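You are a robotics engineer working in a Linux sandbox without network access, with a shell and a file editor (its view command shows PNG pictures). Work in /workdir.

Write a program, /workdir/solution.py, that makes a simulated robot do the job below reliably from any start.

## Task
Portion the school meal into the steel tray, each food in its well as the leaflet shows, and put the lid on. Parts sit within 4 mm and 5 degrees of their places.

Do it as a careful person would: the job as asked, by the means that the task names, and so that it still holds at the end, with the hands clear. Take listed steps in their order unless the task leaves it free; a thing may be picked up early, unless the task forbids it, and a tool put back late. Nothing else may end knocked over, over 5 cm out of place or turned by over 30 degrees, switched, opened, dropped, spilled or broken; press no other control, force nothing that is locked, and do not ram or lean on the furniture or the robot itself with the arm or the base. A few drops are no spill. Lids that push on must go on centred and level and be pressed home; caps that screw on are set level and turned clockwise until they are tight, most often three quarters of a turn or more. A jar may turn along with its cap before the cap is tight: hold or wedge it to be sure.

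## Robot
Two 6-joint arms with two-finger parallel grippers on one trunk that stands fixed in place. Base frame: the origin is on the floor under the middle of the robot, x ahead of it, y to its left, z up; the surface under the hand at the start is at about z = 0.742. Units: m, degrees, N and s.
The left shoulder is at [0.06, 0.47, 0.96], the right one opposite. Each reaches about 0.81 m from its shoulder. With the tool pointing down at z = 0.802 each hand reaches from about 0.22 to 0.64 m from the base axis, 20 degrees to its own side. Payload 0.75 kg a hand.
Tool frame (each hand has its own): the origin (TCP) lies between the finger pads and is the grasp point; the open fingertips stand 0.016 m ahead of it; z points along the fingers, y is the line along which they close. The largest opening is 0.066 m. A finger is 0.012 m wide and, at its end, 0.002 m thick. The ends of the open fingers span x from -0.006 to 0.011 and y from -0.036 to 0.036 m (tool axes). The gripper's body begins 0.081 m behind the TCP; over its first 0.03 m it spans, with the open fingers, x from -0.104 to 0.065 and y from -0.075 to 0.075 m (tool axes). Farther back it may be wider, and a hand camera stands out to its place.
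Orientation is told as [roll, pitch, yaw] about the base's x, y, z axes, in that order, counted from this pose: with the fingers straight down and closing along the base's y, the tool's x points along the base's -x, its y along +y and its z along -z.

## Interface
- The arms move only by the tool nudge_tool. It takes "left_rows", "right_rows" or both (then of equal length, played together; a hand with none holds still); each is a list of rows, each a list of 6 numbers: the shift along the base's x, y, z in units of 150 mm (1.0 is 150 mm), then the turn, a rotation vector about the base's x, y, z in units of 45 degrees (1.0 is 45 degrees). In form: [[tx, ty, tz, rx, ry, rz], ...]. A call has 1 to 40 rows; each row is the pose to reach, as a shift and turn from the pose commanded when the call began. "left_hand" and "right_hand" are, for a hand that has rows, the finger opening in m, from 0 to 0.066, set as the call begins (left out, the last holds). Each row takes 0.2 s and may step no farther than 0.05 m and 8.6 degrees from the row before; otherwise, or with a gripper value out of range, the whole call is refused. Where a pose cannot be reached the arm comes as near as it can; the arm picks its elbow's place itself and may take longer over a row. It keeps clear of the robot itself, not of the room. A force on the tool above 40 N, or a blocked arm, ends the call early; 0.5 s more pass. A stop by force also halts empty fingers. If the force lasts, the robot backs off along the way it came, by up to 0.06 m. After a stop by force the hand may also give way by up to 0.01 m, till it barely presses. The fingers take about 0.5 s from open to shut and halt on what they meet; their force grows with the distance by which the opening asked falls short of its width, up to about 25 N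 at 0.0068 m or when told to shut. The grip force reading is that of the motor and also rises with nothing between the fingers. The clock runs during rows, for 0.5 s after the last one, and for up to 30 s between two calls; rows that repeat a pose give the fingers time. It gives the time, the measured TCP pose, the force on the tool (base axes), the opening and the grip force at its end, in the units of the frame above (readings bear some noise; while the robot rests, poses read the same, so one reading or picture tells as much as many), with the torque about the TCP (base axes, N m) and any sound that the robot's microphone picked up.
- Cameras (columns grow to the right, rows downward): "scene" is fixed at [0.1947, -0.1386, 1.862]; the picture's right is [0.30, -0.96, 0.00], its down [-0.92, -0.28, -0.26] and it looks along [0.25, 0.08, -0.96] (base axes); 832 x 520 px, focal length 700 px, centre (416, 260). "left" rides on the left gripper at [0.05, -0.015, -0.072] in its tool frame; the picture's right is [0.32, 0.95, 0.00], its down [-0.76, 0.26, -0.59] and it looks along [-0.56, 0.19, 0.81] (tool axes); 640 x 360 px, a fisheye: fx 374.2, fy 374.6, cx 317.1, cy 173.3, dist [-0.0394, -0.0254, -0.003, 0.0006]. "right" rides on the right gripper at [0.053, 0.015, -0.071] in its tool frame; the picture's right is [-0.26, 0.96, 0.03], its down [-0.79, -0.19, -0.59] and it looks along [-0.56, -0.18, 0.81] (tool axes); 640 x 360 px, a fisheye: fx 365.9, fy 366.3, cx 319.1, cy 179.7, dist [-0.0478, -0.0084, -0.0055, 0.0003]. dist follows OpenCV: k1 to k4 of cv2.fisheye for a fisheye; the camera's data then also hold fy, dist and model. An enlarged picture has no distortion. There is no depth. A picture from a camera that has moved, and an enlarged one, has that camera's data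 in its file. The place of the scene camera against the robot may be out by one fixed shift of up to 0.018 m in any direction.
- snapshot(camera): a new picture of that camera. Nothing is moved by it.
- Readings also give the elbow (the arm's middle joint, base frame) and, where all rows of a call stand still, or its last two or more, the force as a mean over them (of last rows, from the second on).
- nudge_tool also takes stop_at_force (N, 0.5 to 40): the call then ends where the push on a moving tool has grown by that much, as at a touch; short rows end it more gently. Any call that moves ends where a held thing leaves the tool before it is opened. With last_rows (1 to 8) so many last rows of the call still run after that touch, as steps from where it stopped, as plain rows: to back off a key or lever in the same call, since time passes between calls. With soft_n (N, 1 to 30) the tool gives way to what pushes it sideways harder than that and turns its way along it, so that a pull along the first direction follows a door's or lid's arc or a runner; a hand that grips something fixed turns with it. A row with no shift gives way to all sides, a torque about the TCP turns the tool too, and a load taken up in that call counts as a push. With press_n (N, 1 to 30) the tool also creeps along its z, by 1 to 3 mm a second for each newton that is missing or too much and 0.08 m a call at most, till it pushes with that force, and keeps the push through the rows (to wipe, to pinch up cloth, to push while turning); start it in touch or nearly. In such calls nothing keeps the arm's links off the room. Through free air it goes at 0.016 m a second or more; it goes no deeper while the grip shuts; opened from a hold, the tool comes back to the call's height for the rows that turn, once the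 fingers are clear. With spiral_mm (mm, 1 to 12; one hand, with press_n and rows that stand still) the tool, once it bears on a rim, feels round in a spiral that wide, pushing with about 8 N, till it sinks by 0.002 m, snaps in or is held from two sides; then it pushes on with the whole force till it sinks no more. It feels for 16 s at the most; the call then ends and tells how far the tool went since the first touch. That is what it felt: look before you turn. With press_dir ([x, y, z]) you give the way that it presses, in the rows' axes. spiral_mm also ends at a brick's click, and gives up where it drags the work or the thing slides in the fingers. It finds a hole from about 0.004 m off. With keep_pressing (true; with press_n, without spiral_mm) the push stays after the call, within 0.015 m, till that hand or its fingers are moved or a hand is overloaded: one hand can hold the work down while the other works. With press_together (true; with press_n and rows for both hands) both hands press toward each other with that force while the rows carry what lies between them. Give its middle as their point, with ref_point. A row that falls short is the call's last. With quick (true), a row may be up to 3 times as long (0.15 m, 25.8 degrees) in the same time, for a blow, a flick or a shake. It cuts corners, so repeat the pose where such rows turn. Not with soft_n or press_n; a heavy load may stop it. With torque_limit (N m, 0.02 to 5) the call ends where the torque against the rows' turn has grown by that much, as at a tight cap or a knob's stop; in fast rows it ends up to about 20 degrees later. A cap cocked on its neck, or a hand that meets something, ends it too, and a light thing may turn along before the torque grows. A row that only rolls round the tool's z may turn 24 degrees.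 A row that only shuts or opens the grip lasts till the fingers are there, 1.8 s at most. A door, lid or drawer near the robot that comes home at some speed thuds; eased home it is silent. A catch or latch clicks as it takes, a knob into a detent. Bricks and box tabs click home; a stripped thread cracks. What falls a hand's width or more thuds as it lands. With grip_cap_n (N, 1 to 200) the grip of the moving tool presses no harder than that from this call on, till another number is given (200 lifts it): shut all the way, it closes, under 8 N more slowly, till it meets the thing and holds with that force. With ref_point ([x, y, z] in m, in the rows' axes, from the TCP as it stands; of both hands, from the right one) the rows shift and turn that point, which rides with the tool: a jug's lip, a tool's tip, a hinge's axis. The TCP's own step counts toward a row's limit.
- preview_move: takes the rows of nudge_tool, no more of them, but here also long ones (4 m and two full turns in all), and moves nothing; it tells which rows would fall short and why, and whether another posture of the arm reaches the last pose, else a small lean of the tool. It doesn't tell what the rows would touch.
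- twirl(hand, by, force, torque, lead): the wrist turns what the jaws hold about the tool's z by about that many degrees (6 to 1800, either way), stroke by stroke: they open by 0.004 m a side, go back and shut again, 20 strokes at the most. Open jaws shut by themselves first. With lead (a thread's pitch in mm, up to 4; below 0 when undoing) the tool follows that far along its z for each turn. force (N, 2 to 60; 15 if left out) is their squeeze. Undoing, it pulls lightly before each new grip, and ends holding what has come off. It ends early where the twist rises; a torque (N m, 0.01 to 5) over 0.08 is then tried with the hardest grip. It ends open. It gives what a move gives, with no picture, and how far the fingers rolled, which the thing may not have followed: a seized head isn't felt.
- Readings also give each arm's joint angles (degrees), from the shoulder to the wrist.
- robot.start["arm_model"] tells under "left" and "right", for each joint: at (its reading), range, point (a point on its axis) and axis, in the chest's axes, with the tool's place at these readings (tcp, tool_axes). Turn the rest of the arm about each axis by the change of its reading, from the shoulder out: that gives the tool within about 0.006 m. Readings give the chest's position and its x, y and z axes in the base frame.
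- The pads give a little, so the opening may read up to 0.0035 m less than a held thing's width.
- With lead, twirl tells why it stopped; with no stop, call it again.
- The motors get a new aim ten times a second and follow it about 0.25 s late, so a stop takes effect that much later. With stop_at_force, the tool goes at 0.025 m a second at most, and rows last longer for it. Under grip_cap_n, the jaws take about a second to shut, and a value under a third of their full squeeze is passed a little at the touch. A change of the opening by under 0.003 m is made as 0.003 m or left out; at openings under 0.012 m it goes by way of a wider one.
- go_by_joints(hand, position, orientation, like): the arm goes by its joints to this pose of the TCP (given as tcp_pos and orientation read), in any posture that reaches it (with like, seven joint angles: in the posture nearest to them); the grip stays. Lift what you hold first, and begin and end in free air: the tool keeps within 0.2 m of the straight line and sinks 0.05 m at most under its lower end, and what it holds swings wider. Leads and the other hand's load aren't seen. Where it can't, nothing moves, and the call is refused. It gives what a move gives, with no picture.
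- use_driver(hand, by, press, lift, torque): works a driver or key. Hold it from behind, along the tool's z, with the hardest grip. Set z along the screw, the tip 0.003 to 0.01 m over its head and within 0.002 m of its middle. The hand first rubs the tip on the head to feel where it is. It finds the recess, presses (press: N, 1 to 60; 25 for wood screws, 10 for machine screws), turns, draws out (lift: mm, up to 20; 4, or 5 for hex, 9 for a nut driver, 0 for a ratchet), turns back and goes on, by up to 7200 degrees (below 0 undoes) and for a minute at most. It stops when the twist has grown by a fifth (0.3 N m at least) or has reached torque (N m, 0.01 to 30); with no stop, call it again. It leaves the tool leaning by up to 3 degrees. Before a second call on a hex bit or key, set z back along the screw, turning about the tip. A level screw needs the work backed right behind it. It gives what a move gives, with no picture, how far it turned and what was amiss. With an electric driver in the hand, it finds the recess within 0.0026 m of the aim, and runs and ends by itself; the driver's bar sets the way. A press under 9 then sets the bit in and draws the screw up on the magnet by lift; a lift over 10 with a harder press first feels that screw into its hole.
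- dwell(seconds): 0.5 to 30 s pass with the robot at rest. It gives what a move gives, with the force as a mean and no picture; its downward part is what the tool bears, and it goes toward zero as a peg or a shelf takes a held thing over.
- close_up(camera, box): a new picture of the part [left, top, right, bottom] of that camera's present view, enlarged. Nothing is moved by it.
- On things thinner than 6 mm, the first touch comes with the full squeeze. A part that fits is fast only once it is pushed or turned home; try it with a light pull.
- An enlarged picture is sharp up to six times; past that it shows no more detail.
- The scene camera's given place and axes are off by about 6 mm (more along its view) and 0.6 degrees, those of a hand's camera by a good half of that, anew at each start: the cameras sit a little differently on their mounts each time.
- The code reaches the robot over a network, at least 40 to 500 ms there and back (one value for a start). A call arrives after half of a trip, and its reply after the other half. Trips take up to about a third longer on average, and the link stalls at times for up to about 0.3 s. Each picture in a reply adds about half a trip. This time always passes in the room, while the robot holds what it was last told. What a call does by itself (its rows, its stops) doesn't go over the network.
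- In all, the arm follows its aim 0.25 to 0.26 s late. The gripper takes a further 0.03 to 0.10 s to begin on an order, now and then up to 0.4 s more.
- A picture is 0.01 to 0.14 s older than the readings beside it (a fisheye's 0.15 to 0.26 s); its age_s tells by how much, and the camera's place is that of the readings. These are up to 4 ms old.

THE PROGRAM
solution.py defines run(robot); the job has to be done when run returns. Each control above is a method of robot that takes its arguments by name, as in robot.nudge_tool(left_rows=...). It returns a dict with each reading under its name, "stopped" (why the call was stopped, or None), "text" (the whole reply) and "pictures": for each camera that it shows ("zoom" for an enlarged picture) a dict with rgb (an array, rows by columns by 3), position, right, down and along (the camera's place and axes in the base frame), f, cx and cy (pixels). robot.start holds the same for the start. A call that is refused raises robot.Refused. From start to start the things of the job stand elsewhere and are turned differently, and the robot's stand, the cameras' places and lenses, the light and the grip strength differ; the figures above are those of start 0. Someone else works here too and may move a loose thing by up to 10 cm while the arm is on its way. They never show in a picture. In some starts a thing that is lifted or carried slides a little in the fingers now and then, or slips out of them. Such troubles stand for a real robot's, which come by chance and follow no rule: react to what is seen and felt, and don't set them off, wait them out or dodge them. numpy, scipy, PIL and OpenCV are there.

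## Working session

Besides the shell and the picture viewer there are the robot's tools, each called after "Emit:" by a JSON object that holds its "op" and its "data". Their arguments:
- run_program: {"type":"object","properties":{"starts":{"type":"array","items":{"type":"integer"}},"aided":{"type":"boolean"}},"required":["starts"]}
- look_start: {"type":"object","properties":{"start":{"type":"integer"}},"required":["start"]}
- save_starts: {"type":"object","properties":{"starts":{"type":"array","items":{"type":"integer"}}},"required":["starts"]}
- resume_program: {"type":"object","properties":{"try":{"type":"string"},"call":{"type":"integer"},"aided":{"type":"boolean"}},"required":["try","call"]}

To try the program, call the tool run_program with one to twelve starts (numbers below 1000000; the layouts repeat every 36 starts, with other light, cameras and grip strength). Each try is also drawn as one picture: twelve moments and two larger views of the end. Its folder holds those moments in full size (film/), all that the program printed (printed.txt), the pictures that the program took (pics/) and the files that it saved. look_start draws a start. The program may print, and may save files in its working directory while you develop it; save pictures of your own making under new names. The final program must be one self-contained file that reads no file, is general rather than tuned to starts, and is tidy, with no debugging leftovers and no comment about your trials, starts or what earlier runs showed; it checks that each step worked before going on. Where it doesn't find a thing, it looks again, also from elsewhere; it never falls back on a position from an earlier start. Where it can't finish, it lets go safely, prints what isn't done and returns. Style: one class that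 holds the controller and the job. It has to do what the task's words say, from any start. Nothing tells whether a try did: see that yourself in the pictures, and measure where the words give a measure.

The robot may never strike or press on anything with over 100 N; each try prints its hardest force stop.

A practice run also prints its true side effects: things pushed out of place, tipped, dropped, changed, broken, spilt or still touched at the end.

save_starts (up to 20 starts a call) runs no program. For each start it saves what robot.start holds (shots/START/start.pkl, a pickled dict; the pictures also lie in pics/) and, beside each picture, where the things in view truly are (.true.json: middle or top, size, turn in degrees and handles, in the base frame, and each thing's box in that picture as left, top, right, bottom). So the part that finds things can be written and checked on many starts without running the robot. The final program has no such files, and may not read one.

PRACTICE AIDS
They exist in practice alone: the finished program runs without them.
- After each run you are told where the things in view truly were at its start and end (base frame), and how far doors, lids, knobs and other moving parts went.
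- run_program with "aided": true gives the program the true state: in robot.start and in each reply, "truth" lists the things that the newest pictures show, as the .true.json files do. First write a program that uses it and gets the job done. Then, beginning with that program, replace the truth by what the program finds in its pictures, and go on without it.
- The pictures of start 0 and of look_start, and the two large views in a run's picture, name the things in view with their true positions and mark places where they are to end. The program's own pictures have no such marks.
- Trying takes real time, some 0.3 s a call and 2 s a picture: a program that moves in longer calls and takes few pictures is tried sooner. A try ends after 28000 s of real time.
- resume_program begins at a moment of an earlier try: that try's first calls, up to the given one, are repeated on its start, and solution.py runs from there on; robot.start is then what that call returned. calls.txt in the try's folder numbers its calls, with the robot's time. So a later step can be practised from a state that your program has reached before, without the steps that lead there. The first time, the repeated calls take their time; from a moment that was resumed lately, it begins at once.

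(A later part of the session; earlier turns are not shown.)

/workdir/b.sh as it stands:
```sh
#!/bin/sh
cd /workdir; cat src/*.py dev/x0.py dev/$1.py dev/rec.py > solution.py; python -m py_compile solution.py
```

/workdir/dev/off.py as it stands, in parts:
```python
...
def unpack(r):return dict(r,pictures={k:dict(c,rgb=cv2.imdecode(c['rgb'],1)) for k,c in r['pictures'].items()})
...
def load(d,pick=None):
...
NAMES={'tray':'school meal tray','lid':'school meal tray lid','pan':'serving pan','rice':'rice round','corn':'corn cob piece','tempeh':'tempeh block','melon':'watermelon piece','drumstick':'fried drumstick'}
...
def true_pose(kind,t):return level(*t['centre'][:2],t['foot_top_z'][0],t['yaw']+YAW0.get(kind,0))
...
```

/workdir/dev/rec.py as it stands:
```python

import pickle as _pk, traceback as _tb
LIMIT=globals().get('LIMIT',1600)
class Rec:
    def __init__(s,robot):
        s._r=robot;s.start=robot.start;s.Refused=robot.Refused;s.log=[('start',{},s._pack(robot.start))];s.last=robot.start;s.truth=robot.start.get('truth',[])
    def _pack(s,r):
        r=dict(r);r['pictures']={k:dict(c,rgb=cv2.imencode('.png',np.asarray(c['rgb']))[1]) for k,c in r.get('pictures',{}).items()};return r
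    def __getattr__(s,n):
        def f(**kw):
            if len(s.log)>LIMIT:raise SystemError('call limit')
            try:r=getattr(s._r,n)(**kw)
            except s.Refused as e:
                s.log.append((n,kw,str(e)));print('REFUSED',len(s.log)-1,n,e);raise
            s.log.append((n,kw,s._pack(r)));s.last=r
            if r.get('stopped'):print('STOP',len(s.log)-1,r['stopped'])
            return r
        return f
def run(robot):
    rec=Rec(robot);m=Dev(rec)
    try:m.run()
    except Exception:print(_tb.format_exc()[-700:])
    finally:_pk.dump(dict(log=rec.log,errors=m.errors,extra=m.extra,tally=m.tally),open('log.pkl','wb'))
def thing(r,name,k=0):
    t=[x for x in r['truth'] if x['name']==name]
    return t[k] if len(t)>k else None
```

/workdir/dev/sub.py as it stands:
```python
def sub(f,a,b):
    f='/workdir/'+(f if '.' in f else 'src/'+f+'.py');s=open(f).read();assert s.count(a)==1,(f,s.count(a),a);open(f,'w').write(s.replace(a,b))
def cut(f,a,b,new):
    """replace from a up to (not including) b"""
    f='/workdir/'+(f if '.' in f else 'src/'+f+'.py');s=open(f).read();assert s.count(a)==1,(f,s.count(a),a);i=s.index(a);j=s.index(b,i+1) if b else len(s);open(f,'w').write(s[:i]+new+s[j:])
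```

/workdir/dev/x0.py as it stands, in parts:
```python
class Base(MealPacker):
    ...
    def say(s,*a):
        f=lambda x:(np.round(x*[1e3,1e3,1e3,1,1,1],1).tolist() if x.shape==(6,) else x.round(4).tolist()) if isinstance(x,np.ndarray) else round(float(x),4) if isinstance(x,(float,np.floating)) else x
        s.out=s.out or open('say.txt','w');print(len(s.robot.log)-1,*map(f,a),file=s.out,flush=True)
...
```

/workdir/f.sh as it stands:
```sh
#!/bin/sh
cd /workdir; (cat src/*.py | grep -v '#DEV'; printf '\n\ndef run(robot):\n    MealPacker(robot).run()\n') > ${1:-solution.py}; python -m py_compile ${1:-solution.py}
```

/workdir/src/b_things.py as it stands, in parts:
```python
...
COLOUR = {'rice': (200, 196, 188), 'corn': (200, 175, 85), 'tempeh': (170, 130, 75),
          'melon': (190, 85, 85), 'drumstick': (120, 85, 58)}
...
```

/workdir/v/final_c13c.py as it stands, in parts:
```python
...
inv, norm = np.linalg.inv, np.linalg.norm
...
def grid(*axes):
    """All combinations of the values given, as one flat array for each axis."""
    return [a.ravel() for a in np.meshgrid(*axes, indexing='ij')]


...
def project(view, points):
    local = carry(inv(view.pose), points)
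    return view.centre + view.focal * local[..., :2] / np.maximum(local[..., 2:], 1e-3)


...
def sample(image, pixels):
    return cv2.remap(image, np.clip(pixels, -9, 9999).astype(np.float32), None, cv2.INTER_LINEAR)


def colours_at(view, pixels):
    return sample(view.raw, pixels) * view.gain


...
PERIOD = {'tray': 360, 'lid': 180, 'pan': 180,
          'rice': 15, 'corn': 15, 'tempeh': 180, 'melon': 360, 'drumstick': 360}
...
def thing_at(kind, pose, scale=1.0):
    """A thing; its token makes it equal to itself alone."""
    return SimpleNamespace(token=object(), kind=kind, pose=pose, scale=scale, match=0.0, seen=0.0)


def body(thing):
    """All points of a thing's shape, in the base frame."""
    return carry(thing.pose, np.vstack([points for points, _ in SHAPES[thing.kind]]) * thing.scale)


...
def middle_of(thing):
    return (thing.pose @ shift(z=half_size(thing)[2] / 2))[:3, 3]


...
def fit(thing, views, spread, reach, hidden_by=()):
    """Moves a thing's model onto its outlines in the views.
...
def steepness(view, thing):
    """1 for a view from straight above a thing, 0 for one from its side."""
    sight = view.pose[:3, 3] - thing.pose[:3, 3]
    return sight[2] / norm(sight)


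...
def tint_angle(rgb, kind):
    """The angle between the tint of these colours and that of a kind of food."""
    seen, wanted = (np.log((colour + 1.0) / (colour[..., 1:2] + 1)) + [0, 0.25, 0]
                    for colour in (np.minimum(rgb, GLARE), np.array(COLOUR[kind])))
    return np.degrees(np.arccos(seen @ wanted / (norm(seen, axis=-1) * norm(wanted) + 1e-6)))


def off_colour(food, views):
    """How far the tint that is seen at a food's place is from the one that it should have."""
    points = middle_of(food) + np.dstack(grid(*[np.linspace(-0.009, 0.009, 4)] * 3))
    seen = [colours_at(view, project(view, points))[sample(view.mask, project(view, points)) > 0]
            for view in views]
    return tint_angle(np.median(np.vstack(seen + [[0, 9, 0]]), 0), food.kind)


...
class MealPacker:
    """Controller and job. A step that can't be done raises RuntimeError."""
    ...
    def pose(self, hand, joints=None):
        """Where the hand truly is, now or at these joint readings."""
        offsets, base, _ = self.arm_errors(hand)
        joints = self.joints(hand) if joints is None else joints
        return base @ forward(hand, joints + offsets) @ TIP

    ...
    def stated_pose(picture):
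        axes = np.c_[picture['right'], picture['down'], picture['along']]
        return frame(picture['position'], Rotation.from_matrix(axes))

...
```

```bash
cd /workdir && grep -v '#DEV' src/b_things.py | sed -n '1,78p;366,420p'; grep -n "def balance_colours" -A22 src/d_class.py; grep -n "off_colour\|tint_angle\|patches(" src/*.py
```

```text
# ------------------------------------------------------------------------------------ things
# Shapes are written in millimetres at nominal size, round the middle of the thing's foot. The
# tray's x points to its three dots and its y to the small wells.

def ring(half_x, half_y, radius, z, x=0.0, y=0.0):
    """A level rectangle with rounded corners."""
    quarter, angle = np.radians(grid((0, 90, 180, 270), np.linspace(0, 90, 7)))
    corner = np.sign(np.c_[np.cos(quarter + 0.7), np.sin(quarter + 0.7)])
    flat = (corner * [half_x - radius, half_y - radius] + [x, y]
            + radius * np.c_[np.cos(quarter + angle), np.sin(quarter + angle)])
    return np.c_[flat, np.full(len(flat), z)] / 1000


def disc(radius, z, x=0.0, y=0.0):
    return ring(radius, radius, radius, z, x, y)


def slab(half_outline, *layers):
    """An outline that is symmetric about x, at each of several (height, size) layers."""
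    return np.array([(size * x, side * size * y, z) for x, y in half_outline
                     for side in (-1, 1) for z, size in layers]) / 1000


def loaf(z, *sections):
    """A body along x, given by the x, y, half width and half height of its cross sections."""
    angle = np.radians(np.arange(0, 360, 22.5))
    across = np.c_[0 * angle, np.cos(angle), np.sin(angle)]
    across /= norm(across, 3, axis=1, keepdims=True)
    return np.vstack([across * [0, wide, high] + [x, y, z] for x, y, wide, high in sections]) / 1000


# Half sizes, corner radius and middle of each well at the rim.
WELLS = [(42.4, 41.0, 18, -89.3, 51.8), (42.4, 41.0, 18, 0, 51.8), (42.4, 41.0, 18, 89.3, 51.8),
         (48.6, 48.6, 48.6, -82.9, -44.2), (79.4, 49.0, 19, 52.0, -43.9)]
# The part of each well in which the fingers keep clear of the dividers.
HOLLOWS = [(41, 40, 18, -91, 53.5), (42.4, 41, 18, 0, 52), (42.4, 41, 18, 91, 54),
           (46.3, 46.3, 46.3, -84, -46.5), (78, 47, 19, 53.5, -46)]
RIM, WELL_FLOOR, WELL_TAPER, DIVIDER = 0.045, 0.004, 0.0088, 0.0079
PAN_FLOOR, PAN_RIM = 0.0043, 0.023
LID_FOOT = 0.0475  # over the table, on its stand
RIND = [(-30.3, 0), (-26.3, 23.3)]
WORK_AREA = (0.55, -0.15, 0.742), (0.42, 0.75)  # middle and half size

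# A thing is a list of convex outlines, each with the way in which its inside differs from the
# outside; CONTRAST gives that as weights of red, green and blue.
CONTRAST = {'steel': (1, -1, 0), 'blue': (0, -1, 1), 'warm': (1, 0, -1),
            'dark': (-0.1, -0.1, -0.1), 'bright': (0.25, 0.25, 0.25), 'orange': (1, -0.5, -0.5)}
SHAPES = {
    'tray': [(np.r_[ring(141.8, 103.1, 16, 46), ring(141.8, 103.1, 16, 44)], 'steel')]
    + [(ring(a, b, r, 45, x, y), 'dark') for a, b, r, x, y in WELLS]
    + [(disc(3.8, 46.5, 137.6, y), 'orange') for y in (-11.6, 0, 11.6)],
    'lid': [(np.r_[ring(147, 108.6, 21, 0), ring(147, 108.6, 21, 6),
                   ring(141.7, 103.2, 14, 15)], 'steel'), (disc(19.5, 15.5), 'orange')],
    'pan': [(np.r_[ring(160, 145, 29, 20.5), ring(145.7, 130.7, 15, 0)], 'blue')],
    'rice': [(np.r_[disc(21.6, 0), disc(22.9, 29.5), disc(17.6, 37.5)], 'warm'),
             (disc(17.6, 37.5), 'bright')],
    'corn': [(np.r_[disc(22.6, 0), disc(23.8, 33.8)], 'warm'), (disc(23.5, 33.8), 'warm'),
             (disc(10, 35.5), 'warm')],
    'tempeh': [(np.r_[ring(26, 14.5, 8, 0), ring(31, 19.6, 10.4, 6.4), ring(31, 19.6, 10.4, 9.6),
                      ring(29.2, 17.5, 7.8, 12.9), ring(25, 13.5, 8, 16)], 'warm')],
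    'melon': [(slab([*rind, (29.1, 17)], (low, 1), (22.7, 1)), 'warm') for rind, low in (
        (RIND, 0), (RIND, 22.6), ([(-25.2, 0), (-22.3, 22)], 22.6))],
    'drumstick': [(loaf(15.2, (-33.6, -1.2, 4, 3), (-31.5, -0.7, 12, 6), (-27, -0.4, 17.8, 13.3),
                        (-20, 0.2, 22.6, 14.3), (-12, -0.6, 22.3, 15.2), (-3, 0.1, 20.3, 15),
                        (9, 2.3, 15, 14), (21, 1.8, 7.1, 4.5)), 'warm'),
                  (loaf(14.3, (18, 1, 6.8, 6), (28, 1, 6.8, 6), (31.5, 1, 5.2, 5),
                        (35, 1, 1.5, 1.5)), 'warm')]}
# The least turn after which a thing is as before (15 stands for any), and the foods' colours.
PERIOD = {'tray': 360, 'lid': 180, 'pan': 180,
          'rice': 15, 'corn': 15, 'tempeh': 180, 'melon': 360, 'drumstick': 360}
COLOUR = {'rice': (200, 196, 188), 'corn': (200, 175, 85), 'tempeh': (170, 130, 75),
          'melon': (190, 85, 85), 'drumstick': (120, 85, 58)}
GLARE = 220  # brighter colours may have been clipped by the camera
# The least share of a food's outline that must lie on edges; less will do for rice against steel.
RECOGNISED, FAINT = 0.58, 0.45



def tumbled(kind, scale, views, point, table):
    """The best fit of a food that lies in any attitude near a point; upright ones are favoured."""
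    options = []
    for foot, yaw in product((WELL_FLOOR, PAN_RIM, RIM), range(0, PERIOD[kind], 24)):
        options.append((thing_at(kind, level(*point[:2], table + foot, yaw), scale), 0))
    for tilt, toward, yaw in product((45, 90), range(0, 360, 45), range(0, PERIOD[kind], 45)):
        food = thing_at(kind, turn('z', toward) @ turn('y', tilt) @ turn('z', yaw), scale)
        food.pose = shift(*point - middle_of(food)) @ food.pose
        options.append((food, 12))
    for reach, keep in ((0.016, 30), (0.012, 12), (0.007, 5), (0.004, 1)):
        options = [(fit(food, views, (0.006, 0.006, 0.006, tilt, tilt, 12, 0), reach), tilt)
                   for food, tilt in options]
        options = sorted(options, key=lambda option: option[1] / 200 - option[0].match)[:keep]
    return rated(options[0][0], views)


def find_foods(kinds, scale, views, middle, half):
    """As many as can be found of these foods, standing on a level area."""
    options, taken, kinds = [], [], list(kinds)
    for kind in dict.fromkeys(kinds):
        for food in sightings(kind, scale, views, middle, half, 14):
            tint = off_colour(food, views)
            if tint < 45:
                for reach in (0.01, 0.004):
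                    food = fit(food, views, (0.005, 0.005, 0.001, 0, 0, 8, 0), reach)
                worth = rated(food, views).match * min(food.seen / 0.7, 1) - tint / 150
                options.append((worth, food))
    for worth, food in sorted(options, key=lambda option: -option[0]):
        alone = all(distance(food, other) > 0.025 for other in taken)
        if worth > RECOGNISED and food.kind in kinds and alone:
            kinds.remove(food.kind)
            taken.append(food)
    return taken
337:    def balance_colours(self, views):
338-        """Makes the fingers grey in the hands' pictures, and the scene's colours agree."""
339-        for hand in HANDS:
340-            fingers = np.vstack([v.raw[v.mask == 0][::20] for v in views if v.camera == hand]) + 1.0
341-            self.gain[hand] = 1 / np.median(fingers / fingers.mean(1, keepdims=True), 0)
342-        self.gain['scene'] = np.ones(3)
343-        plan = plan_view([self.develop(view) for view in views], *WORK_AREA, 0.01)
344-        tints, seen = [], True
345-        for cameras in (HANDS, ('scene',)):
346-            total = sum(rgb * trust[..., None] for (rgb, trust), view in zip(plan.layers, views)
347-                        if view.camera in cameras) + 1e-3
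348-            tints.append(total / total.mean(2, keepdims=True))
349-            seen = seen & (total.min(2) > 10)
350-        self.gain['scene'] = np.median((tints[0] / tints[1])[seen], 0)
351-        for view in views:
352-            self.develop(view)
353-
354-    @staticmethod
355-    def match_features(views):
356-        """Rows of two view numbers and the two rays under which they show the same feature."""
357-        sift = cv2.SIFT_create(1800, contrastThreshold=0.02, enable_precise_upscale=True)
358-        found, matches = {}, []
359-        for i, view in enumerate(views):
src/b_things.py:329:def tint_angle(rgb, kind):
src/b_things.py:336:def off_colour(food, views):
src/b_things.py:341:    return tint_angle(np.median(np.vstack(seen + [[0, 9, 0]]), 0), food.kind)
src/b_things.py:344:def patches(kind, views, middle, half, heights=(0,)):
src/b_things.py:349:        alike = sum(trust * np.exp(-(tint_angle(rgb, kind) / 22) ** 2)
src/b_things.py:389:            tint = off_colour(food, views)
src/e_job.py:103:                there = self.recognised(seen) and seen.seen > 0.5 and off_colour(seen, views) < 42
src/e_job.py:143:        spots = patches(kind, views, (*WORK_AREA[0][:2], table + 0.035), WORK_AREA[1])
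src/e_job.py:149:            for point in patches(kind, views, spot, (0.04, 0.04), heights)[:2]:
src/e_job.py:152:                self.say('stray', spot, 'tilt', np.degrees(np.arccos(min(food.pose[2, 2], 1))), off_colour(food, views)) #DEV
src/e_job.py:153:                if food.match > 0.66 and food.seen > 1.5 and off_colour(food, views) < 35:
```

```bash
cd /workdir && cat > dev/x20.py <<'E'

LIMIT=330
_off=off_colour
class Dev(Base):
    def note(s,guess,seen,views):
        super().note(guess,seen,views)
        if seen.kind in COLOUR and views:s.say('     tint',seen.kind,_off(seen,views))
E
./b.sh x20
```

```text
(no output)
```

Emit:
{"op": "run_program", "data": {"starts": [1049], "aided": true}}

```text
start 1049: the program ran to its end; ended at 988 s after 330 calls; force stops 0; side effects: none; picture: runs/089_start1049/film.png
truly, at the start (base frame, m): school meal tray middle [0.375, -0.368, 0.771], turned -145.0 degrees; rice round middle [0.406, 0.073, 0.771], turned -120.0 degrees; rice round middle [0.369, 0.021, 0.771], turned 148.0 degrees; rice round middle [0.333, -0.069, 0.771], turned 22.0 degrees; tempeh block middle [0.489, 0.043, 0.761], turned -53.0 degrees; tempeh block middle [0.463, -0.037, 0.761], turned -170.0 degrees; fried drumstick middle [0.604, -0.023, 0.767], turned 74.0 degrees; corn cob piece middle [0.427, -0.112, 0.77], turned 130.0 degrees; watermelon piece middle [0.545, -0.095, 0.764], turned 78.0 degrees; school meal tray lid middle [0.318, -0.631, 0.805], turned -2.0 degrees; serving pan middle [0.476, -0.028, 0.759], turned -107.0 degrees; leaflet middle [0.733, -0.393, 0.886], turned -94.0 degrees
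truly, at the end (base frame, m): school meal tray middle [0.403, -0.33, 0.771], turned -103.0 degrees; rice round middle [0.491, -0.398, 0.771], turned 179.0 degrees; rice round middle [0.445, -0.385, 0.771], turned 73.0 degrees; rice round middle [0.398, -0.374, 0.771], turned -36.0 degrees; tempeh block middle [0.506, 0.04, 0.761], turned -68.0 degrees; tempeh block middle [0.46, -0.031, 0.761], turned 175.0 degrees; fried drumstick middle [0.504, -0.303, 0.767], turned -14.0 degrees; corn cob piece middle [0.329, -0.259, 0.77], turned -153.0 degrees; watermelon piece middle [0.524, -0.109, 0.764], turned 63.0 degrees; school meal tray lid middle [0.318, -0.631, 0.805], turned -2.0 degrees; leaflet middle [0.733, -0.393, 0.886], turned -94.0 degrees; serving pan middle [0.475, -0.026, 0.759], turned -122.0 degrees; lid stand middle [0.32, -0.649, 0.776], turned -116.0 degrees
Trouble: the corn does not lie as it was put
~~~~~~~~~~~~~^^^^^
  File "solution.py", line 1543, in transfer
    self.set_down(hand, goal)
    ~~~~~~~~~~~~~^^^^^^^^^^^^
  File "solution.py", line 1533, in set_down
    self.set_fingers(hand, WIDE)
    ~~~~~~~~~~~~~~~~^^^^^^^^^^^^
  File "solution.py", line 982, in set_fingers
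    self.send(hand, [], opening, hold, **options)
    ~~~~~~~~~^^^^^^^^^^^^^^^^^^^^^^^^^^^^^^^^^^^^
  File "solution.py", line 880, in send
    self.reading = self.robot.nudge_tool(**options)
                   ~~~~~~~~~~~~~~~~~~~~~^^^^^^^^^^^
  File "solution.py", line 2124, in f
    if len(s.log)>LIMIT:raise SystemError('call limit')
                        ^^^^^^^^^^^^^^^^^^^^^^^^^^^^^^^
SystemError: call limit
```

```bash
cd /workdir && ./f.sh && d=$(ls -d runs/*_start1049 | tail -1) && grep -E "tint|TROUBLE|stray|see corn" $d/say.txt | cut -c1-170 | tail -40; ls -la $d
```

```text
89 stray [0.601, -0.045, 0.7827] tilt 0.0 13.2987
108      tint rice 7.018
115      tint rice 7.76
120      tint rice 7.2297
132      tint rice 0.7788
134      tint rice 10.4469
143      tint rice 9.4775
147      tint rice 7.8613
157      tint rice 2.5963
158      tint rice 4.1318
160      tint rice 4.8859
166      tint rice 5.06
171      tint rice 22.0167
182      tint rice 2.3839
183      tint rice 2.2782
185   see corn m0.93 s1.00 [-1.7, 0.5, -0.2, 0.0, 0.0, -0.0] err [0.3, 0.9, -1.9, 0.0, 0.0, -0.0]
185      tint corn 25.2657
190   see corn m0.86 s0.76 [-0.2, 0.7, -0.1, 0.0, 0.0, -0.0] err [-0.8, 0.5, -1.5, 0.0, 0.0, -0.0]
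190      tint corn 3.335
194   see corn m0.89 s0.77 [0.5, -0.0, -0.3, -0.3, -0.9, 0.0] err [-0.5, 0.3, -0.5, 0.0, 0.0, -0.0]
194      tint corn 7.2371
206   see corn m0.89 s1.00 [-0.1, 1.4, 0.0, -0.0, 0.0, 0.0] err [-1.4, 0.0, 0.5, 0.0, 0.0, -0.0]
206      tint corn 62.7169
209   see corn m0.91 s2.00 [0.0, 1.3, 0.0, -0.0, 0.0, 0.0] err [-1.5, 0.2, 0.5, 0.0, 0.0, -0.0]
209      tint corn 43.9832
209 TROUBLE RuntimeError('the corn does not lie as it was put') [('pack', 2026), ('portion', 2004), ('serve', 1966), ('transfer', 1559)]
246   see corn m0.93 s3.00 [0.0, 0.0, 0.0, 0.0, 0.0, 0.0] err [-1.3, -0.8, 1.9, 0.0, 0.0, 0.0]
246      tint corn 22.9811
246 stray [0.337, -0.279, 0.7827] tilt 0.0 22.9811
249      tint rice 1.964
250      tint rice 1.9702
251      tint rice 3.0072
284      tint drumstick 10.5545
291      tint drumstick 10.9838
295      tint drumstick 13.1169
310      tint drumstick 12.8046
312      tint drumstick 11.3133
320      tint drumstick 9.4385
324      tint drumstick 18.9208
330 TROUBLE SystemError('call limit') [('pack', 2026), ('portion', 2004), ('serve', 1966), ('transfer', 1543), ('set_down', 1533), ('set_fingers', 982), ('send', 880), ('
total 85824
drwxr-xr-x   4 agent agent     4096 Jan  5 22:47 .
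drwxr-xr-x 240 agent agent    12288 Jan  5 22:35 ..
-rw-r--r--   1 agent agent     7201 Jan  1  1970 calls.txt
drwxr-xr-x   2 agent agent     4096 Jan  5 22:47 film
-rw-r--r--   1 agent agent  1526089 Jan  1  1970 film.png
-rw-r--r--   1 agent agent 77919955 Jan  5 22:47 log.pkl
drwxr-xr-x   2 agent agent    12288 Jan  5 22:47 pics
-rw-r--r--   1 agent agent      746 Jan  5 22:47 printed.txt
-rw-r--r--   1 agent agent     8634 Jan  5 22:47 say.txt
-rw-r--r--   1 agent agent   113079 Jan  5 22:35 solution.py
-rw-r--r--   1 agent agent  8258927 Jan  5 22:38 world.pkl
```

```bash
cd /workdir && cmp solution.py v/final_c13c.py; cd dev && cat > t130.py <<'E'
from off import *
def tint(food,views,k):
    m=middle_of(food)
    if k==0:p=m+np.dstack(grid(*[np.linspace(-.009,.009,4)]*3))
    else:p=(m+k*(body(food)-m))[None]
    seen=[colours_at(v,project(v,p))[sample(v.mask,project(v,p))>0] for v in views]
    return tint_angle(np.median(np.vstack(seen+[[0,9,0]]),0),food.kind)
K=(0,.5,.65,.75);R=[]
for d in sorted(glob.glob('runs/016_*')+glob.glob('runs/02[0-2]_*')+glob.glob('runs/02[89]_*')+glob.glob('runs/030_*')+glob.glob('runs/08[29]_*')):
    if not os.path.exists(d+'/log.pkl'):continue
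    D=pickle.load(open(d+'/log.pkl','rb'));n=0
    for name,kw,r in D['log']:
        if name!='close_up' or isinstance(r,str) or kw['camera']=='scene':continue
        T=[(k,t) for t in r.get('truth',[]) for k in COLOUR if t['name']==NAMES[k] and t['tilt']<5]
        if not T:continue
        c=unpack(r)['pictures']['zoom']
        v=SimpleNamespace(pose=MealPacker.stated_pose(c),focal=c['f'],centre=np.array([c['cx'],c['cy']])-.5,raw=c['rgb'],gain=np.ones(3,np.float32),mask=np.ones(c['rgb'].shape[:2],np.uint8))
        for k,t in T:
            f=thing_at(k,true_pose(k,t))
            if steepness(v,f)<.6 or norm(middle_of(f)-v.pose[:3,3])>.5:continue
            for reach in(.025,.006):f=fit(f,[v],(.012,.012,.002,0,0,5*(PERIOD[k]>15),0),reach)
            if f.match<.72 or f.seen<.7:continue
            n+=1
            for o in COLOUR:R.append((d,k,o,[tint(thing_at(o,f.pose),[v],x) for x in K]))
    print(d[5:],n,end='; ',flush=True)
pickle.dump(R,open('v/tint.pkl','wb'));print()
for k in COLOUR:
    A=np.array([a for d,kk,o,a in R if kk==k==o]);print(k,len(A),'med',np.median(A,0).round(0),'p90',np.percentile(A,90,0).round(0),'p98',np.percentile(A,98,0).round(0),'>35:',(A>35).sum(0),'>42',(A>42).sum(0))
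    for kk in COLOUR:
        if kk!=k:
            B=np.array([a for d,k2,o,a in R if k2==kk and o==k]);print('     on',kk,'med',np.median(B,0).round(0),'<42 %',(100*(B<42).mean(0)).round(0))
E
timeout 560 python t130.py
```

```text
016_start43 56; 016_start47 43; 016_start51 44; 016_start52 50; 016_start53 52; 016_start58 42; 016_start61 50; 016_start62 55; 016_start65 41; 016_start68 53; 016_start74 38; 016_start86 56; 020_start3 38; 020_start7 39; 021_start14 41; 021_start3 40; 021_start7 38; 022_start14 41; 028_start25 90; 029_start104 20; 030_start105 19; 082_start938 70; 089_start1049 89; 
rice 377 med [15. 15. 15. 15.] p90 [26. 25. 25. 25.] p98 [30. 30. 30. 30.] >35: [0 0 0 0] >42 [0 0 0 0]
     on corn med [55. 57. 62. 63.] <42 % [18. 15.  2.  1.]
     on tempeh med [58. 58. 58. 57.] <42 % [0. 1. 1. 2.]
     on melon med [65. 65. 65. 65.] <42 % [7. 7. 7. 7.]
     on drumstick med [55. 56. 56. 56.] <42 % [1. 2. 2. 4.]
corn 165 med [9. 7. 7. 7.] p90 [26. 20. 13. 12.] p98 [48. 29. 24. 22.] >35: [10  1  0  0] >42 [9 0 0 0]
     on rice med [53. 53. 53. 53.] <42 % [2. 2. 2. 2.]
     on tempeh med [17. 18. 19. 21.] <42 % [100.  99.  96.  92.]
     on melon med [68. 68. 68. 68.] <42 % [1. 1. 1. 1.]
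     on drumstick med [34. 36. 35. 38.] <42 % [77. 79. 76. 74.]
tempeh 296 med [7. 7. 7. 8.] p90 [19. 19. 19. 18.] p98 [23. 23. 22. 21.] >35: [0 0 0 0] >42 [0 0 0 0]
     on rice med [48. 48. 49. 53.] <42 % [24. 26. 23. 22.]
     on corn med [17. 17. 17. 16.] <42 % [ 99. 100.  99.  99.]
     on melon med [53. 53. 52. 52.] <42 % [ 6.  7. 10. 11.]
     on drumstick med [18. 16. 20. 26.] <42 % [96. 94. 92. 81.]
melon 125 med [11. 10. 11. 12.] p90 [22. 22. 22. 24.] p98 [41. 42. 40. 38.] >35: [9 8 7 6] >42 [2 3 2 2]
     on rice med [66. 66. 64. 80.] <42 % [5. 5. 5. 2.]
     on corn med [75. 77. 75. 72.] <42 % [0. 0. 1. 2.]
     on tempeh med [58. 57. 57. 55.] <42 % [13. 15. 12. 24.]
     on drumstick med [43. 41. 36. 40.] <42 % [49. 53. 65. 51.]
drumstick 142 med [9. 9. 9. 9.] p90 [22. 20. 19. 19.] p98 [31. 31. 28. 27.] >35: [1 1 2 2] >42 [1 1 1 1]
     on rice med [44. 44. 44. 45.] <42 % [41. 41. 40. 35.]
     on corn med [31. 32. 32. 31.] <42 % [ 95. 100. 100.  99.]
     on tempeh med [13. 13. 13. 12.] <42 % [100. 100. 100. 100.]
     on melon med [38. 38. 38. 37.] <42 % [62. 62. 62. 62.]
```

```bash
cd /workdir/dev && cat > e_.py <<'E'
from sub import *
sub('b_things', """    points = middle_of(food) + np.dstack(grid(*[np.linspace(-0.009, 0.009, 4)] * 3))
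""", """    points = 0.35 * middle_of(food) + 0.65 * body(food)[None]  # clear of a pale core or rind
""")
E
python e_.py && cd .. && ./f.sh && diff solution.py v/final_c13c.py; awk 'length>100' solution.py | wc -l; cp solution.py v/final_c13d.py; rm -rf v/src_c13d; cp -r src v/src_c13d; python - <<'E'
import pickle,numpy as np
print(np.array([a for d,k,o,a in pickle.load(open('v/tint.pkl','rb')) if '089' in d and k==o=='corn'])[:,[0,2]].round().T)
E
```

```text
521c521
<     points = 0.35 * middle_of(food) + 0.65 * body(food)[None]  # clear of a pale core or rind
---
>     points = middle_of(food) + np.dstack(grid(*[np.linspace(-0.009, 0.009, 4)] * 3))
0
[[23. 10. 26. 29. 26.  9.  6. 10. 10. 48. 49. 49. 33. 46. 59. 47. 39. 43.]
 [19. 10. 10. 10. 11.  9.  7. 11.  9. 12. 11. 12. 10. 12. 15. 11. 11. 12.]]
```

Emit:
{"op": "run_program", "data": {"starts": [1049,1085,1100,1123,1139,1162]}}

```text
start 1049: the program ran to its end; ended at 1750 s after 570 calls; force stops 0; side effects: none; picture: runs/090_start1049/film.png
truly, at the start (base frame, m): school meal tray middle [0.375, -0.368, 0.771], turned -145.0 degrees; rice round middle [0.406, 0.073, 0.771], turned -120.0 degrees; rice round middle [0.369, 0.021, 0.771], turned 148.0 degrees; rice round middle [0.333, -0.069, 0.771], turned 22.0 degrees; tempeh block middle [0.489, 0.043, 0.761], turned -53.0 degrees; tempeh block middle [0.463, -0.037, 0.761], turned -170.0 degrees; fried drumstick middle [0.604, -0.023, 0.767], turned 74.0 degrees; corn cob piece middle [0.427, -0.112, 0.77], turned 130.0 degrees; watermelon piece middle [0.545, -0.095, 0.764], turned 78.0 degrees; school meal tray lid middle [0.318, -0.631, 0.805], turned -2.0 degrees; serving pan middle [0.476, -0.028, 0.759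], turned -107.0 degrees; leaflet middle [0.733, -0.393, 0.886], turned -94.0 degrees
truly, at the end (base frame, m): school meal tray middle [0.401, -0.338, 0.771], turned -103.0 degrees; rice round middle [0.489, -0.405, 0.771], turned -180.0 degrees; rice round middle [0.443, -0.392, 0.771], turned 75.0 degrees; rice round middle [0.396, -0.382, 0.771], turned -36.0 degrees; tempeh block middle [0.413, -0.287, 0.777], turned 166.0 degrees; fried drumstick middle [0.502, -0.31, 0.767], turned -13.0 degrees; corn cob piece middle [0.328, -0.267, 0.77], turned -151.0 degrees; school meal tray lid middle [0.401, -0.338, 0.796], turned 77.0 degrees; lid stand middle [0.318, -0.649, 0.776], turned -116.0 degrees
The meal is packed.

start 1085: the program ran to its end; ended at 1705 s after 585 calls; force stops 0; side effects: none; picture: runs/090_start1085/film.png
truly, at the start (base frame, m): school meal tray middle [0.375, -0.368, 0.771], turned -145.0 degrees; rice round middle [0.406, 0.073, 0.771], turned -120.0 degrees; rice round middle [0.369, 0.021, 0.771], turned 148.0 degrees; rice round middle [0.333, -0.069, 0.771], turned 22.0 degrees; tempeh block middle [0.489, 0.043, 0.761], turned -53.0 degrees; tempeh block middle [0.463, -0.037, 0.761], turned -170.0 degrees; fried drumstick middle [0.604, -0.023, 0.767], turned 74.0 degrees; corn cob piece middle [0.427, -0.112, 0.77], turned 130.0 degrees; watermelon piece middle [0.545, -0.095, 0.764], turned 78.0 degrees; school meal tray lid middle [0.318, -0.631, 0.805], turned -2.0 degrees; serving pan middle [0.476, -0.028, 0.759], turned -107.0 degrees; leaflet middle [0.733, -0.393, 0.886], turned -94.0 degrees
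truly, at the end (base frame, m): school meal tray middle [0.401, -0.337, 0.771], turned -105.0 degrees; rice round middle [0.489, -0.404, 0.771], turned -169.0 degrees; rice round middle [0.396, -0.38, 0.771], turned 84.0 degrees; rice round middle [0.441, -0.392, 0.771], turned -55.0 degrees; tempeh block middle [0.415, -0.288, 0.777], turned 166.0 degrees; tempeh block middle [0.416, -0.287, 0.76], turned 165.0 degrees; fried drumstick middle [0.502, -0.312, 0.767], turned -13.0 degrees; corn cob piece middle [0.328, -0.265, 0.77], turned -154.0 degrees; watermelon piece middle [0.308, -0.358, 0.764], turned -104.0 degrees; school meal tray lid middle [0.401, -0.337, 0.796], turned 76.0 degrees; lid stand middle [0.318, -0.649, 0.776], turned -116.0 degrees
The meal is packed.

start 1100: the program ran to its end; ended at 1883 s after 728 calls; force stops 0; side effects: none; picture: runs/090_start1100/film.png
truly, at the start (base frame, m): school meal tray middle [0.49, -0.168, 0.765], turned 89.0 degrees; rice round middle [0.371, 0.207, 0.765], turned -120.0 degrees; rice round middle [0.392, 0.094, 0.765], turned -92.0 degrees; rice round middle [0.484, 0.051, 0.765], turned -108.0 degrees; tempeh block middle [0.473, 0.212, 0.755], turned 8.0 degrees; tempeh block middle [0.46, 0.114, 0.755], turned -101.0 degrees; fried drumstick middle [0.548, 0.168, 0.762], turned -53.0 degrees; corn cob piece middle [0.394, 0.036, 0.764], turned -72.0 degrees; watermelon piece middle [0.572, 0.069, 0.758], turned -67.0 degrees; school meal tray lid middle [0.521, -0.461, 0.798], turned -127.0 degrees; serving pan middle [0.478, 0.118, 0.754], turned -85.0 degrees
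truly, at the end (base frame, m): school meal tray middle [0.448, -0.138, 0.765], turned 88.0 degrees; rice round middle [0.35, -0.094, 0.764], turned -79.0 degrees; rice round middle [0.444, -0.094, 0.764], turned -176.0 degrees; rice round middle [0.398, -0.095, 0.764], turned -122.0 degrees; tempeh block middle [0.447, -0.189, 0.771], turned -2.0 degrees; tempeh block middle [0.446, -0.187, 0.754], turned 177.0 degrees; fried drumstick middle [0.358, -0.185, 0.761], turned 179.0 degrees; corn cob piece middle [0.533, -0.19, 0.763], turned -18.0 degrees; watermelon piece middle [0.53, -0.098, 0.758], turned 88.0 degrees; school meal tray lid middle [0.446, -0.138, 0.789], turned -92.0 degrees
The meal is packed.

start 1123: the program ran to its end; ended at 3044 s after 1021 calls; force stops 0; side effects: none; picture: runs/090_start1123/film.png
truly, at the start (base frame, m): school meal tray middle [0.517, -0.205, 0.758], turned 134.0 degrees; rice round middle [0.392, 0.268, 0.757], turned 95.0 degrees; rice round middle [0.386, 0.187, 0.757], turned 119.0 degrees; rice round middle [0.41, 0.104, 0.757], turned 135.0 degrees; tempeh block middle [0.464, 0.235, 0.747], turned -176.0 degrees; tempeh block middle [0.502, 0.184, 0.747], turned -166.0 degrees; fried drumstick middle [0.591, 0.227, 0.754], turned -39.0 degrees; corn cob piece middle [0.47, 0.089, 0.756], turned -12.0 degrees; watermelon piece middle [0.564, 0.121, 0.75], turned -81.0 degrees; school meal tray lid middle [0.514, -0.45, 0.79], turned 151.0 degrees; serving pan middle [0.489, 0.175, 0.745], turned -87.0 degrees
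truly, at the end (base frame, m): school meal tray middle [0.452, -0.167, 0.758], turned 88.0 degrees; rice round middle [0.354, -0.12, 0.757], turned 121.0 degrees; rice round middle [0.449, -0.123, 0.757], turned 26.0 degrees; rice round middle [0.403, -0.121, 0.757], turned 118.0 degrees; tempeh block middle [0.45, -0.218, 0.746], turned -3.0 degrees; tempeh block middle [0.449, -0.217, 0.763], turned -3.0 degrees; fried drumstick middle [0.362, -0.212, 0.753], turned 179.0 degrees; corn cob piece middle [0.539, -0.22, 0.756], turned 52.0 degrees; watermelon piece middle [0.537, -0.127, 0.75], turned 88.0 degrees; school meal tray lid middle [0.454, -0.168, 0.782], turned -92.0 degrees
Trouble: the tray is no longer where it was
Trouble: the tray is no longer where it was
The meal is packed.

start 1139: the program ran to its end; ended at 2379 s after 815 calls; force stops 0; side effects: none; picture: runs/090_start1139/film.png
truly, at the start (base frame, m): school meal tray middle [0.432, -0.182, 0.757], turned -64.0 degrees; rice round middle [0.296, 0.248, 0.757], turned -95.0 degrees; rice round middle [0.292, 0.145, 0.757], turned 73.0 degrees; rice round middle [0.295, 0.08, 0.757], turned 54.0 degrees; tempeh block middle [0.393, 0.207, 0.747], turned -78.0 degrees; tempeh block middle [0.377, 0.124, 0.747], turned 40.0 degrees; fried drumstick middle [0.508, 0.075, 0.753], turned 31.0 degrees; corn cob piece middle [0.365, 0.057, 0.756], turned 146.0 degrees; watermelon piece middle [0.49, 0.178, 0.75], turned -41.0 degrees; school meal tray lid middle [0.411, -0.503, 0.788], turned -22.0 degrees; serving pan middle [0.395, 0.147, 0.746], turned -93.0 degrees
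truly, at the end (base frame, m): school meal tray middle [0.418, -0.206, 0.757], turned -35.0 degrees; rice round middle [0.505, -0.152, 0.756], turned -75.0 degrees; rice round middle [0.455, -0.225, 0.756], turned -152.0 degrees; rice round middle [0.48, -0.19, 0.756], turned -9.0 degrees; tempeh block middle [0.379, -0.178, 0.762], turned 53.0 degrees; tempeh block middle [0.379, -0.177, 0.746], turned -127.0 degrees; fried drumstick middle [0.43, -0.111, 0.753], turned 54.0 degrees; corn cob piece middle [0.333, -0.245, 0.755], turned 90.0 degrees; watermelon piece middle [0.406, -0.293, 0.749], turned -35.0 degrees; school meal tray lid middle [0.421, -0.205, 0.78], turned -35.0 degrees
Trouble: the pan is no longer where it was
Trouble: the pan is no longer where it was
Trouble: the pan is no longer where it was
The meal is packed.

start 1162: the program ran to its end; ended at 1817 s after 769 calls; force stops 0; side effects: none; picture: runs/090_start1162/film.png
truly, at the start (base frame, m): school meal tray middle [0.528, -0.22, 0.758], turned 89.0 degrees; rice round middle [0.313, 0.14, 0.758], turned -143.0 degrees; rice round middle [0.313, 0.068, 0.758], turned -7.0 degrees; rice round middle [0.427, -0.032, 0.758], turned -86.0 degrees; tempeh block middle [0.409, 0.155, 0.748], turned -45.0 degrees; tempeh block middle [0.414, 0.068, 0.748], turned 109.0 degrees; fried drumstick middle [0.533, 0.116, 0.755], turned -106.0 degrees; corn cob piece middle [0.349, -0.006, 0.757], turned 101.0 degrees; watermelon piece middle [0.509, 0.029, 0.751], turned 36.0 degrees; school meal tray lid middle [0.644, -0.557, 0.79], turned 98.0 degrees; serving pan middle [0.433, 0.074, 0.747], turned -85.0 degrees
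truly, at the end (base frame, m): school meal tray middle [0.517, -0.228, 0.758], turned 45.0 degrees; rice round middle [0.477, -0.128, 0.757], turned -57.0 degrees; rice round middle [0.543, -0.194, 0.757], turned -120.0 degrees; rice round middle [0.511, -0.163, 0.757], turned -106.0 degrees; tempeh block middle [0.48, -0.263, 0.747], turned 133.0 degrees; tempeh block middle [0.482, -0.262, 0.763], turned -47.0 degrees; fried drumstick middle [0.419, -0.201, 0.754], turned 135.0 degrees; corn cob piece middle [0.543, -0.326, 0.756], turned 134.0 degrees; watermelon piece middle [0.606, -0.257, 0.75], turned 46.0 degrees; school meal tray lid middle [0.516, -0.229, 0.782], turned 45.0 degrees
The meal is packed.
```

```bash
cd /workdir && cmp solution.py v/final_c13d.py && echo same; cd dev && (grep -q '^1085 ' ends.txt || cat >> ends.txt <<'E'
1049 401 -338 -103; r 489 -405; r 443 -392; r 396 -382; t 413 -287 166; d 502 -310 -13; c 328 -267; l 401 -338 77
1085 401 -337 -105; r 489 -404; r 396 -380; r 441 -392; t 415 -288 166; t 416 -287 165; d 502 -312 -13; c 328 -265; m 308 -358 -104; l 401 -337 76
1100 448 -138 88; r 350 -94; r 444 -94; r 398 -95; t 447 -189 -2; t 446 -187 177; d 358 -185 179; c 533 -190; m 530 -98 88; l 446 -138 -92
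1123 452 -167 88; r 354 -120; r 449 -123; r 403 -121; t 450 -218 -3; t 449 -217 -3; d 362 -212 179; c 539 -220; m 537 -127 88; l 454 -168 -92
1139 418 -206 -35; r 505 -152; r 455 -225; r 480 -190; t 379 -178 53; t 379 -177 -127; d 430 -111 54; c 333 -245; m 406 -293 -35; l 421 -205 -35
1162 517 -228 45; r 477 -128; r 543 -194; r 511 -163; t 480 -263 133; t 482 -262 -47; d 419 -201 135; c 543 -326; m 606 -257 46; l 516 -229 45
E
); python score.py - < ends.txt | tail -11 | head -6
```

```text
same
1049 sc1.035 r1.8 r0.8 r0.3 t1.2/1 d1.3/0 c2.4 l0.0/0 c[1.7 1.6]
1085 sc1.035 r2.1 r1.9 r1.2 t0.4/1 t1.4/0 d0.2/2 c0.6 m1.4/1 l0.0/1
1100 sc1.000 r2.2 r1.7 r1.2 t2.0/0 t0.5/1 d1.6/1 c1.0 m1.2/0 l2.0/0 r[1.3 1.8]
1123 sc1.014 r0.6 r0.9 r2.2 t0.9/1 t0.8/1 d1.3/1 c1.8 m1.7/0 l2.2/0 l[-2.   0.9]
1139 sc0.961 r0.5 r1.3 r1.3 t0.4/2 t1.3/2 d2.1/1 c1.8 m0.5/0 l3.2/0 l[ 2.5 -1.9]
1162 sc1.000 r0.8 r1.1 r1.6 t1.7/2 t0.7/2 d1.7/0 c2.4 m2.7/1 l1.4/0 c[-1.9  1.5] m[-2.6 -0.7]
```

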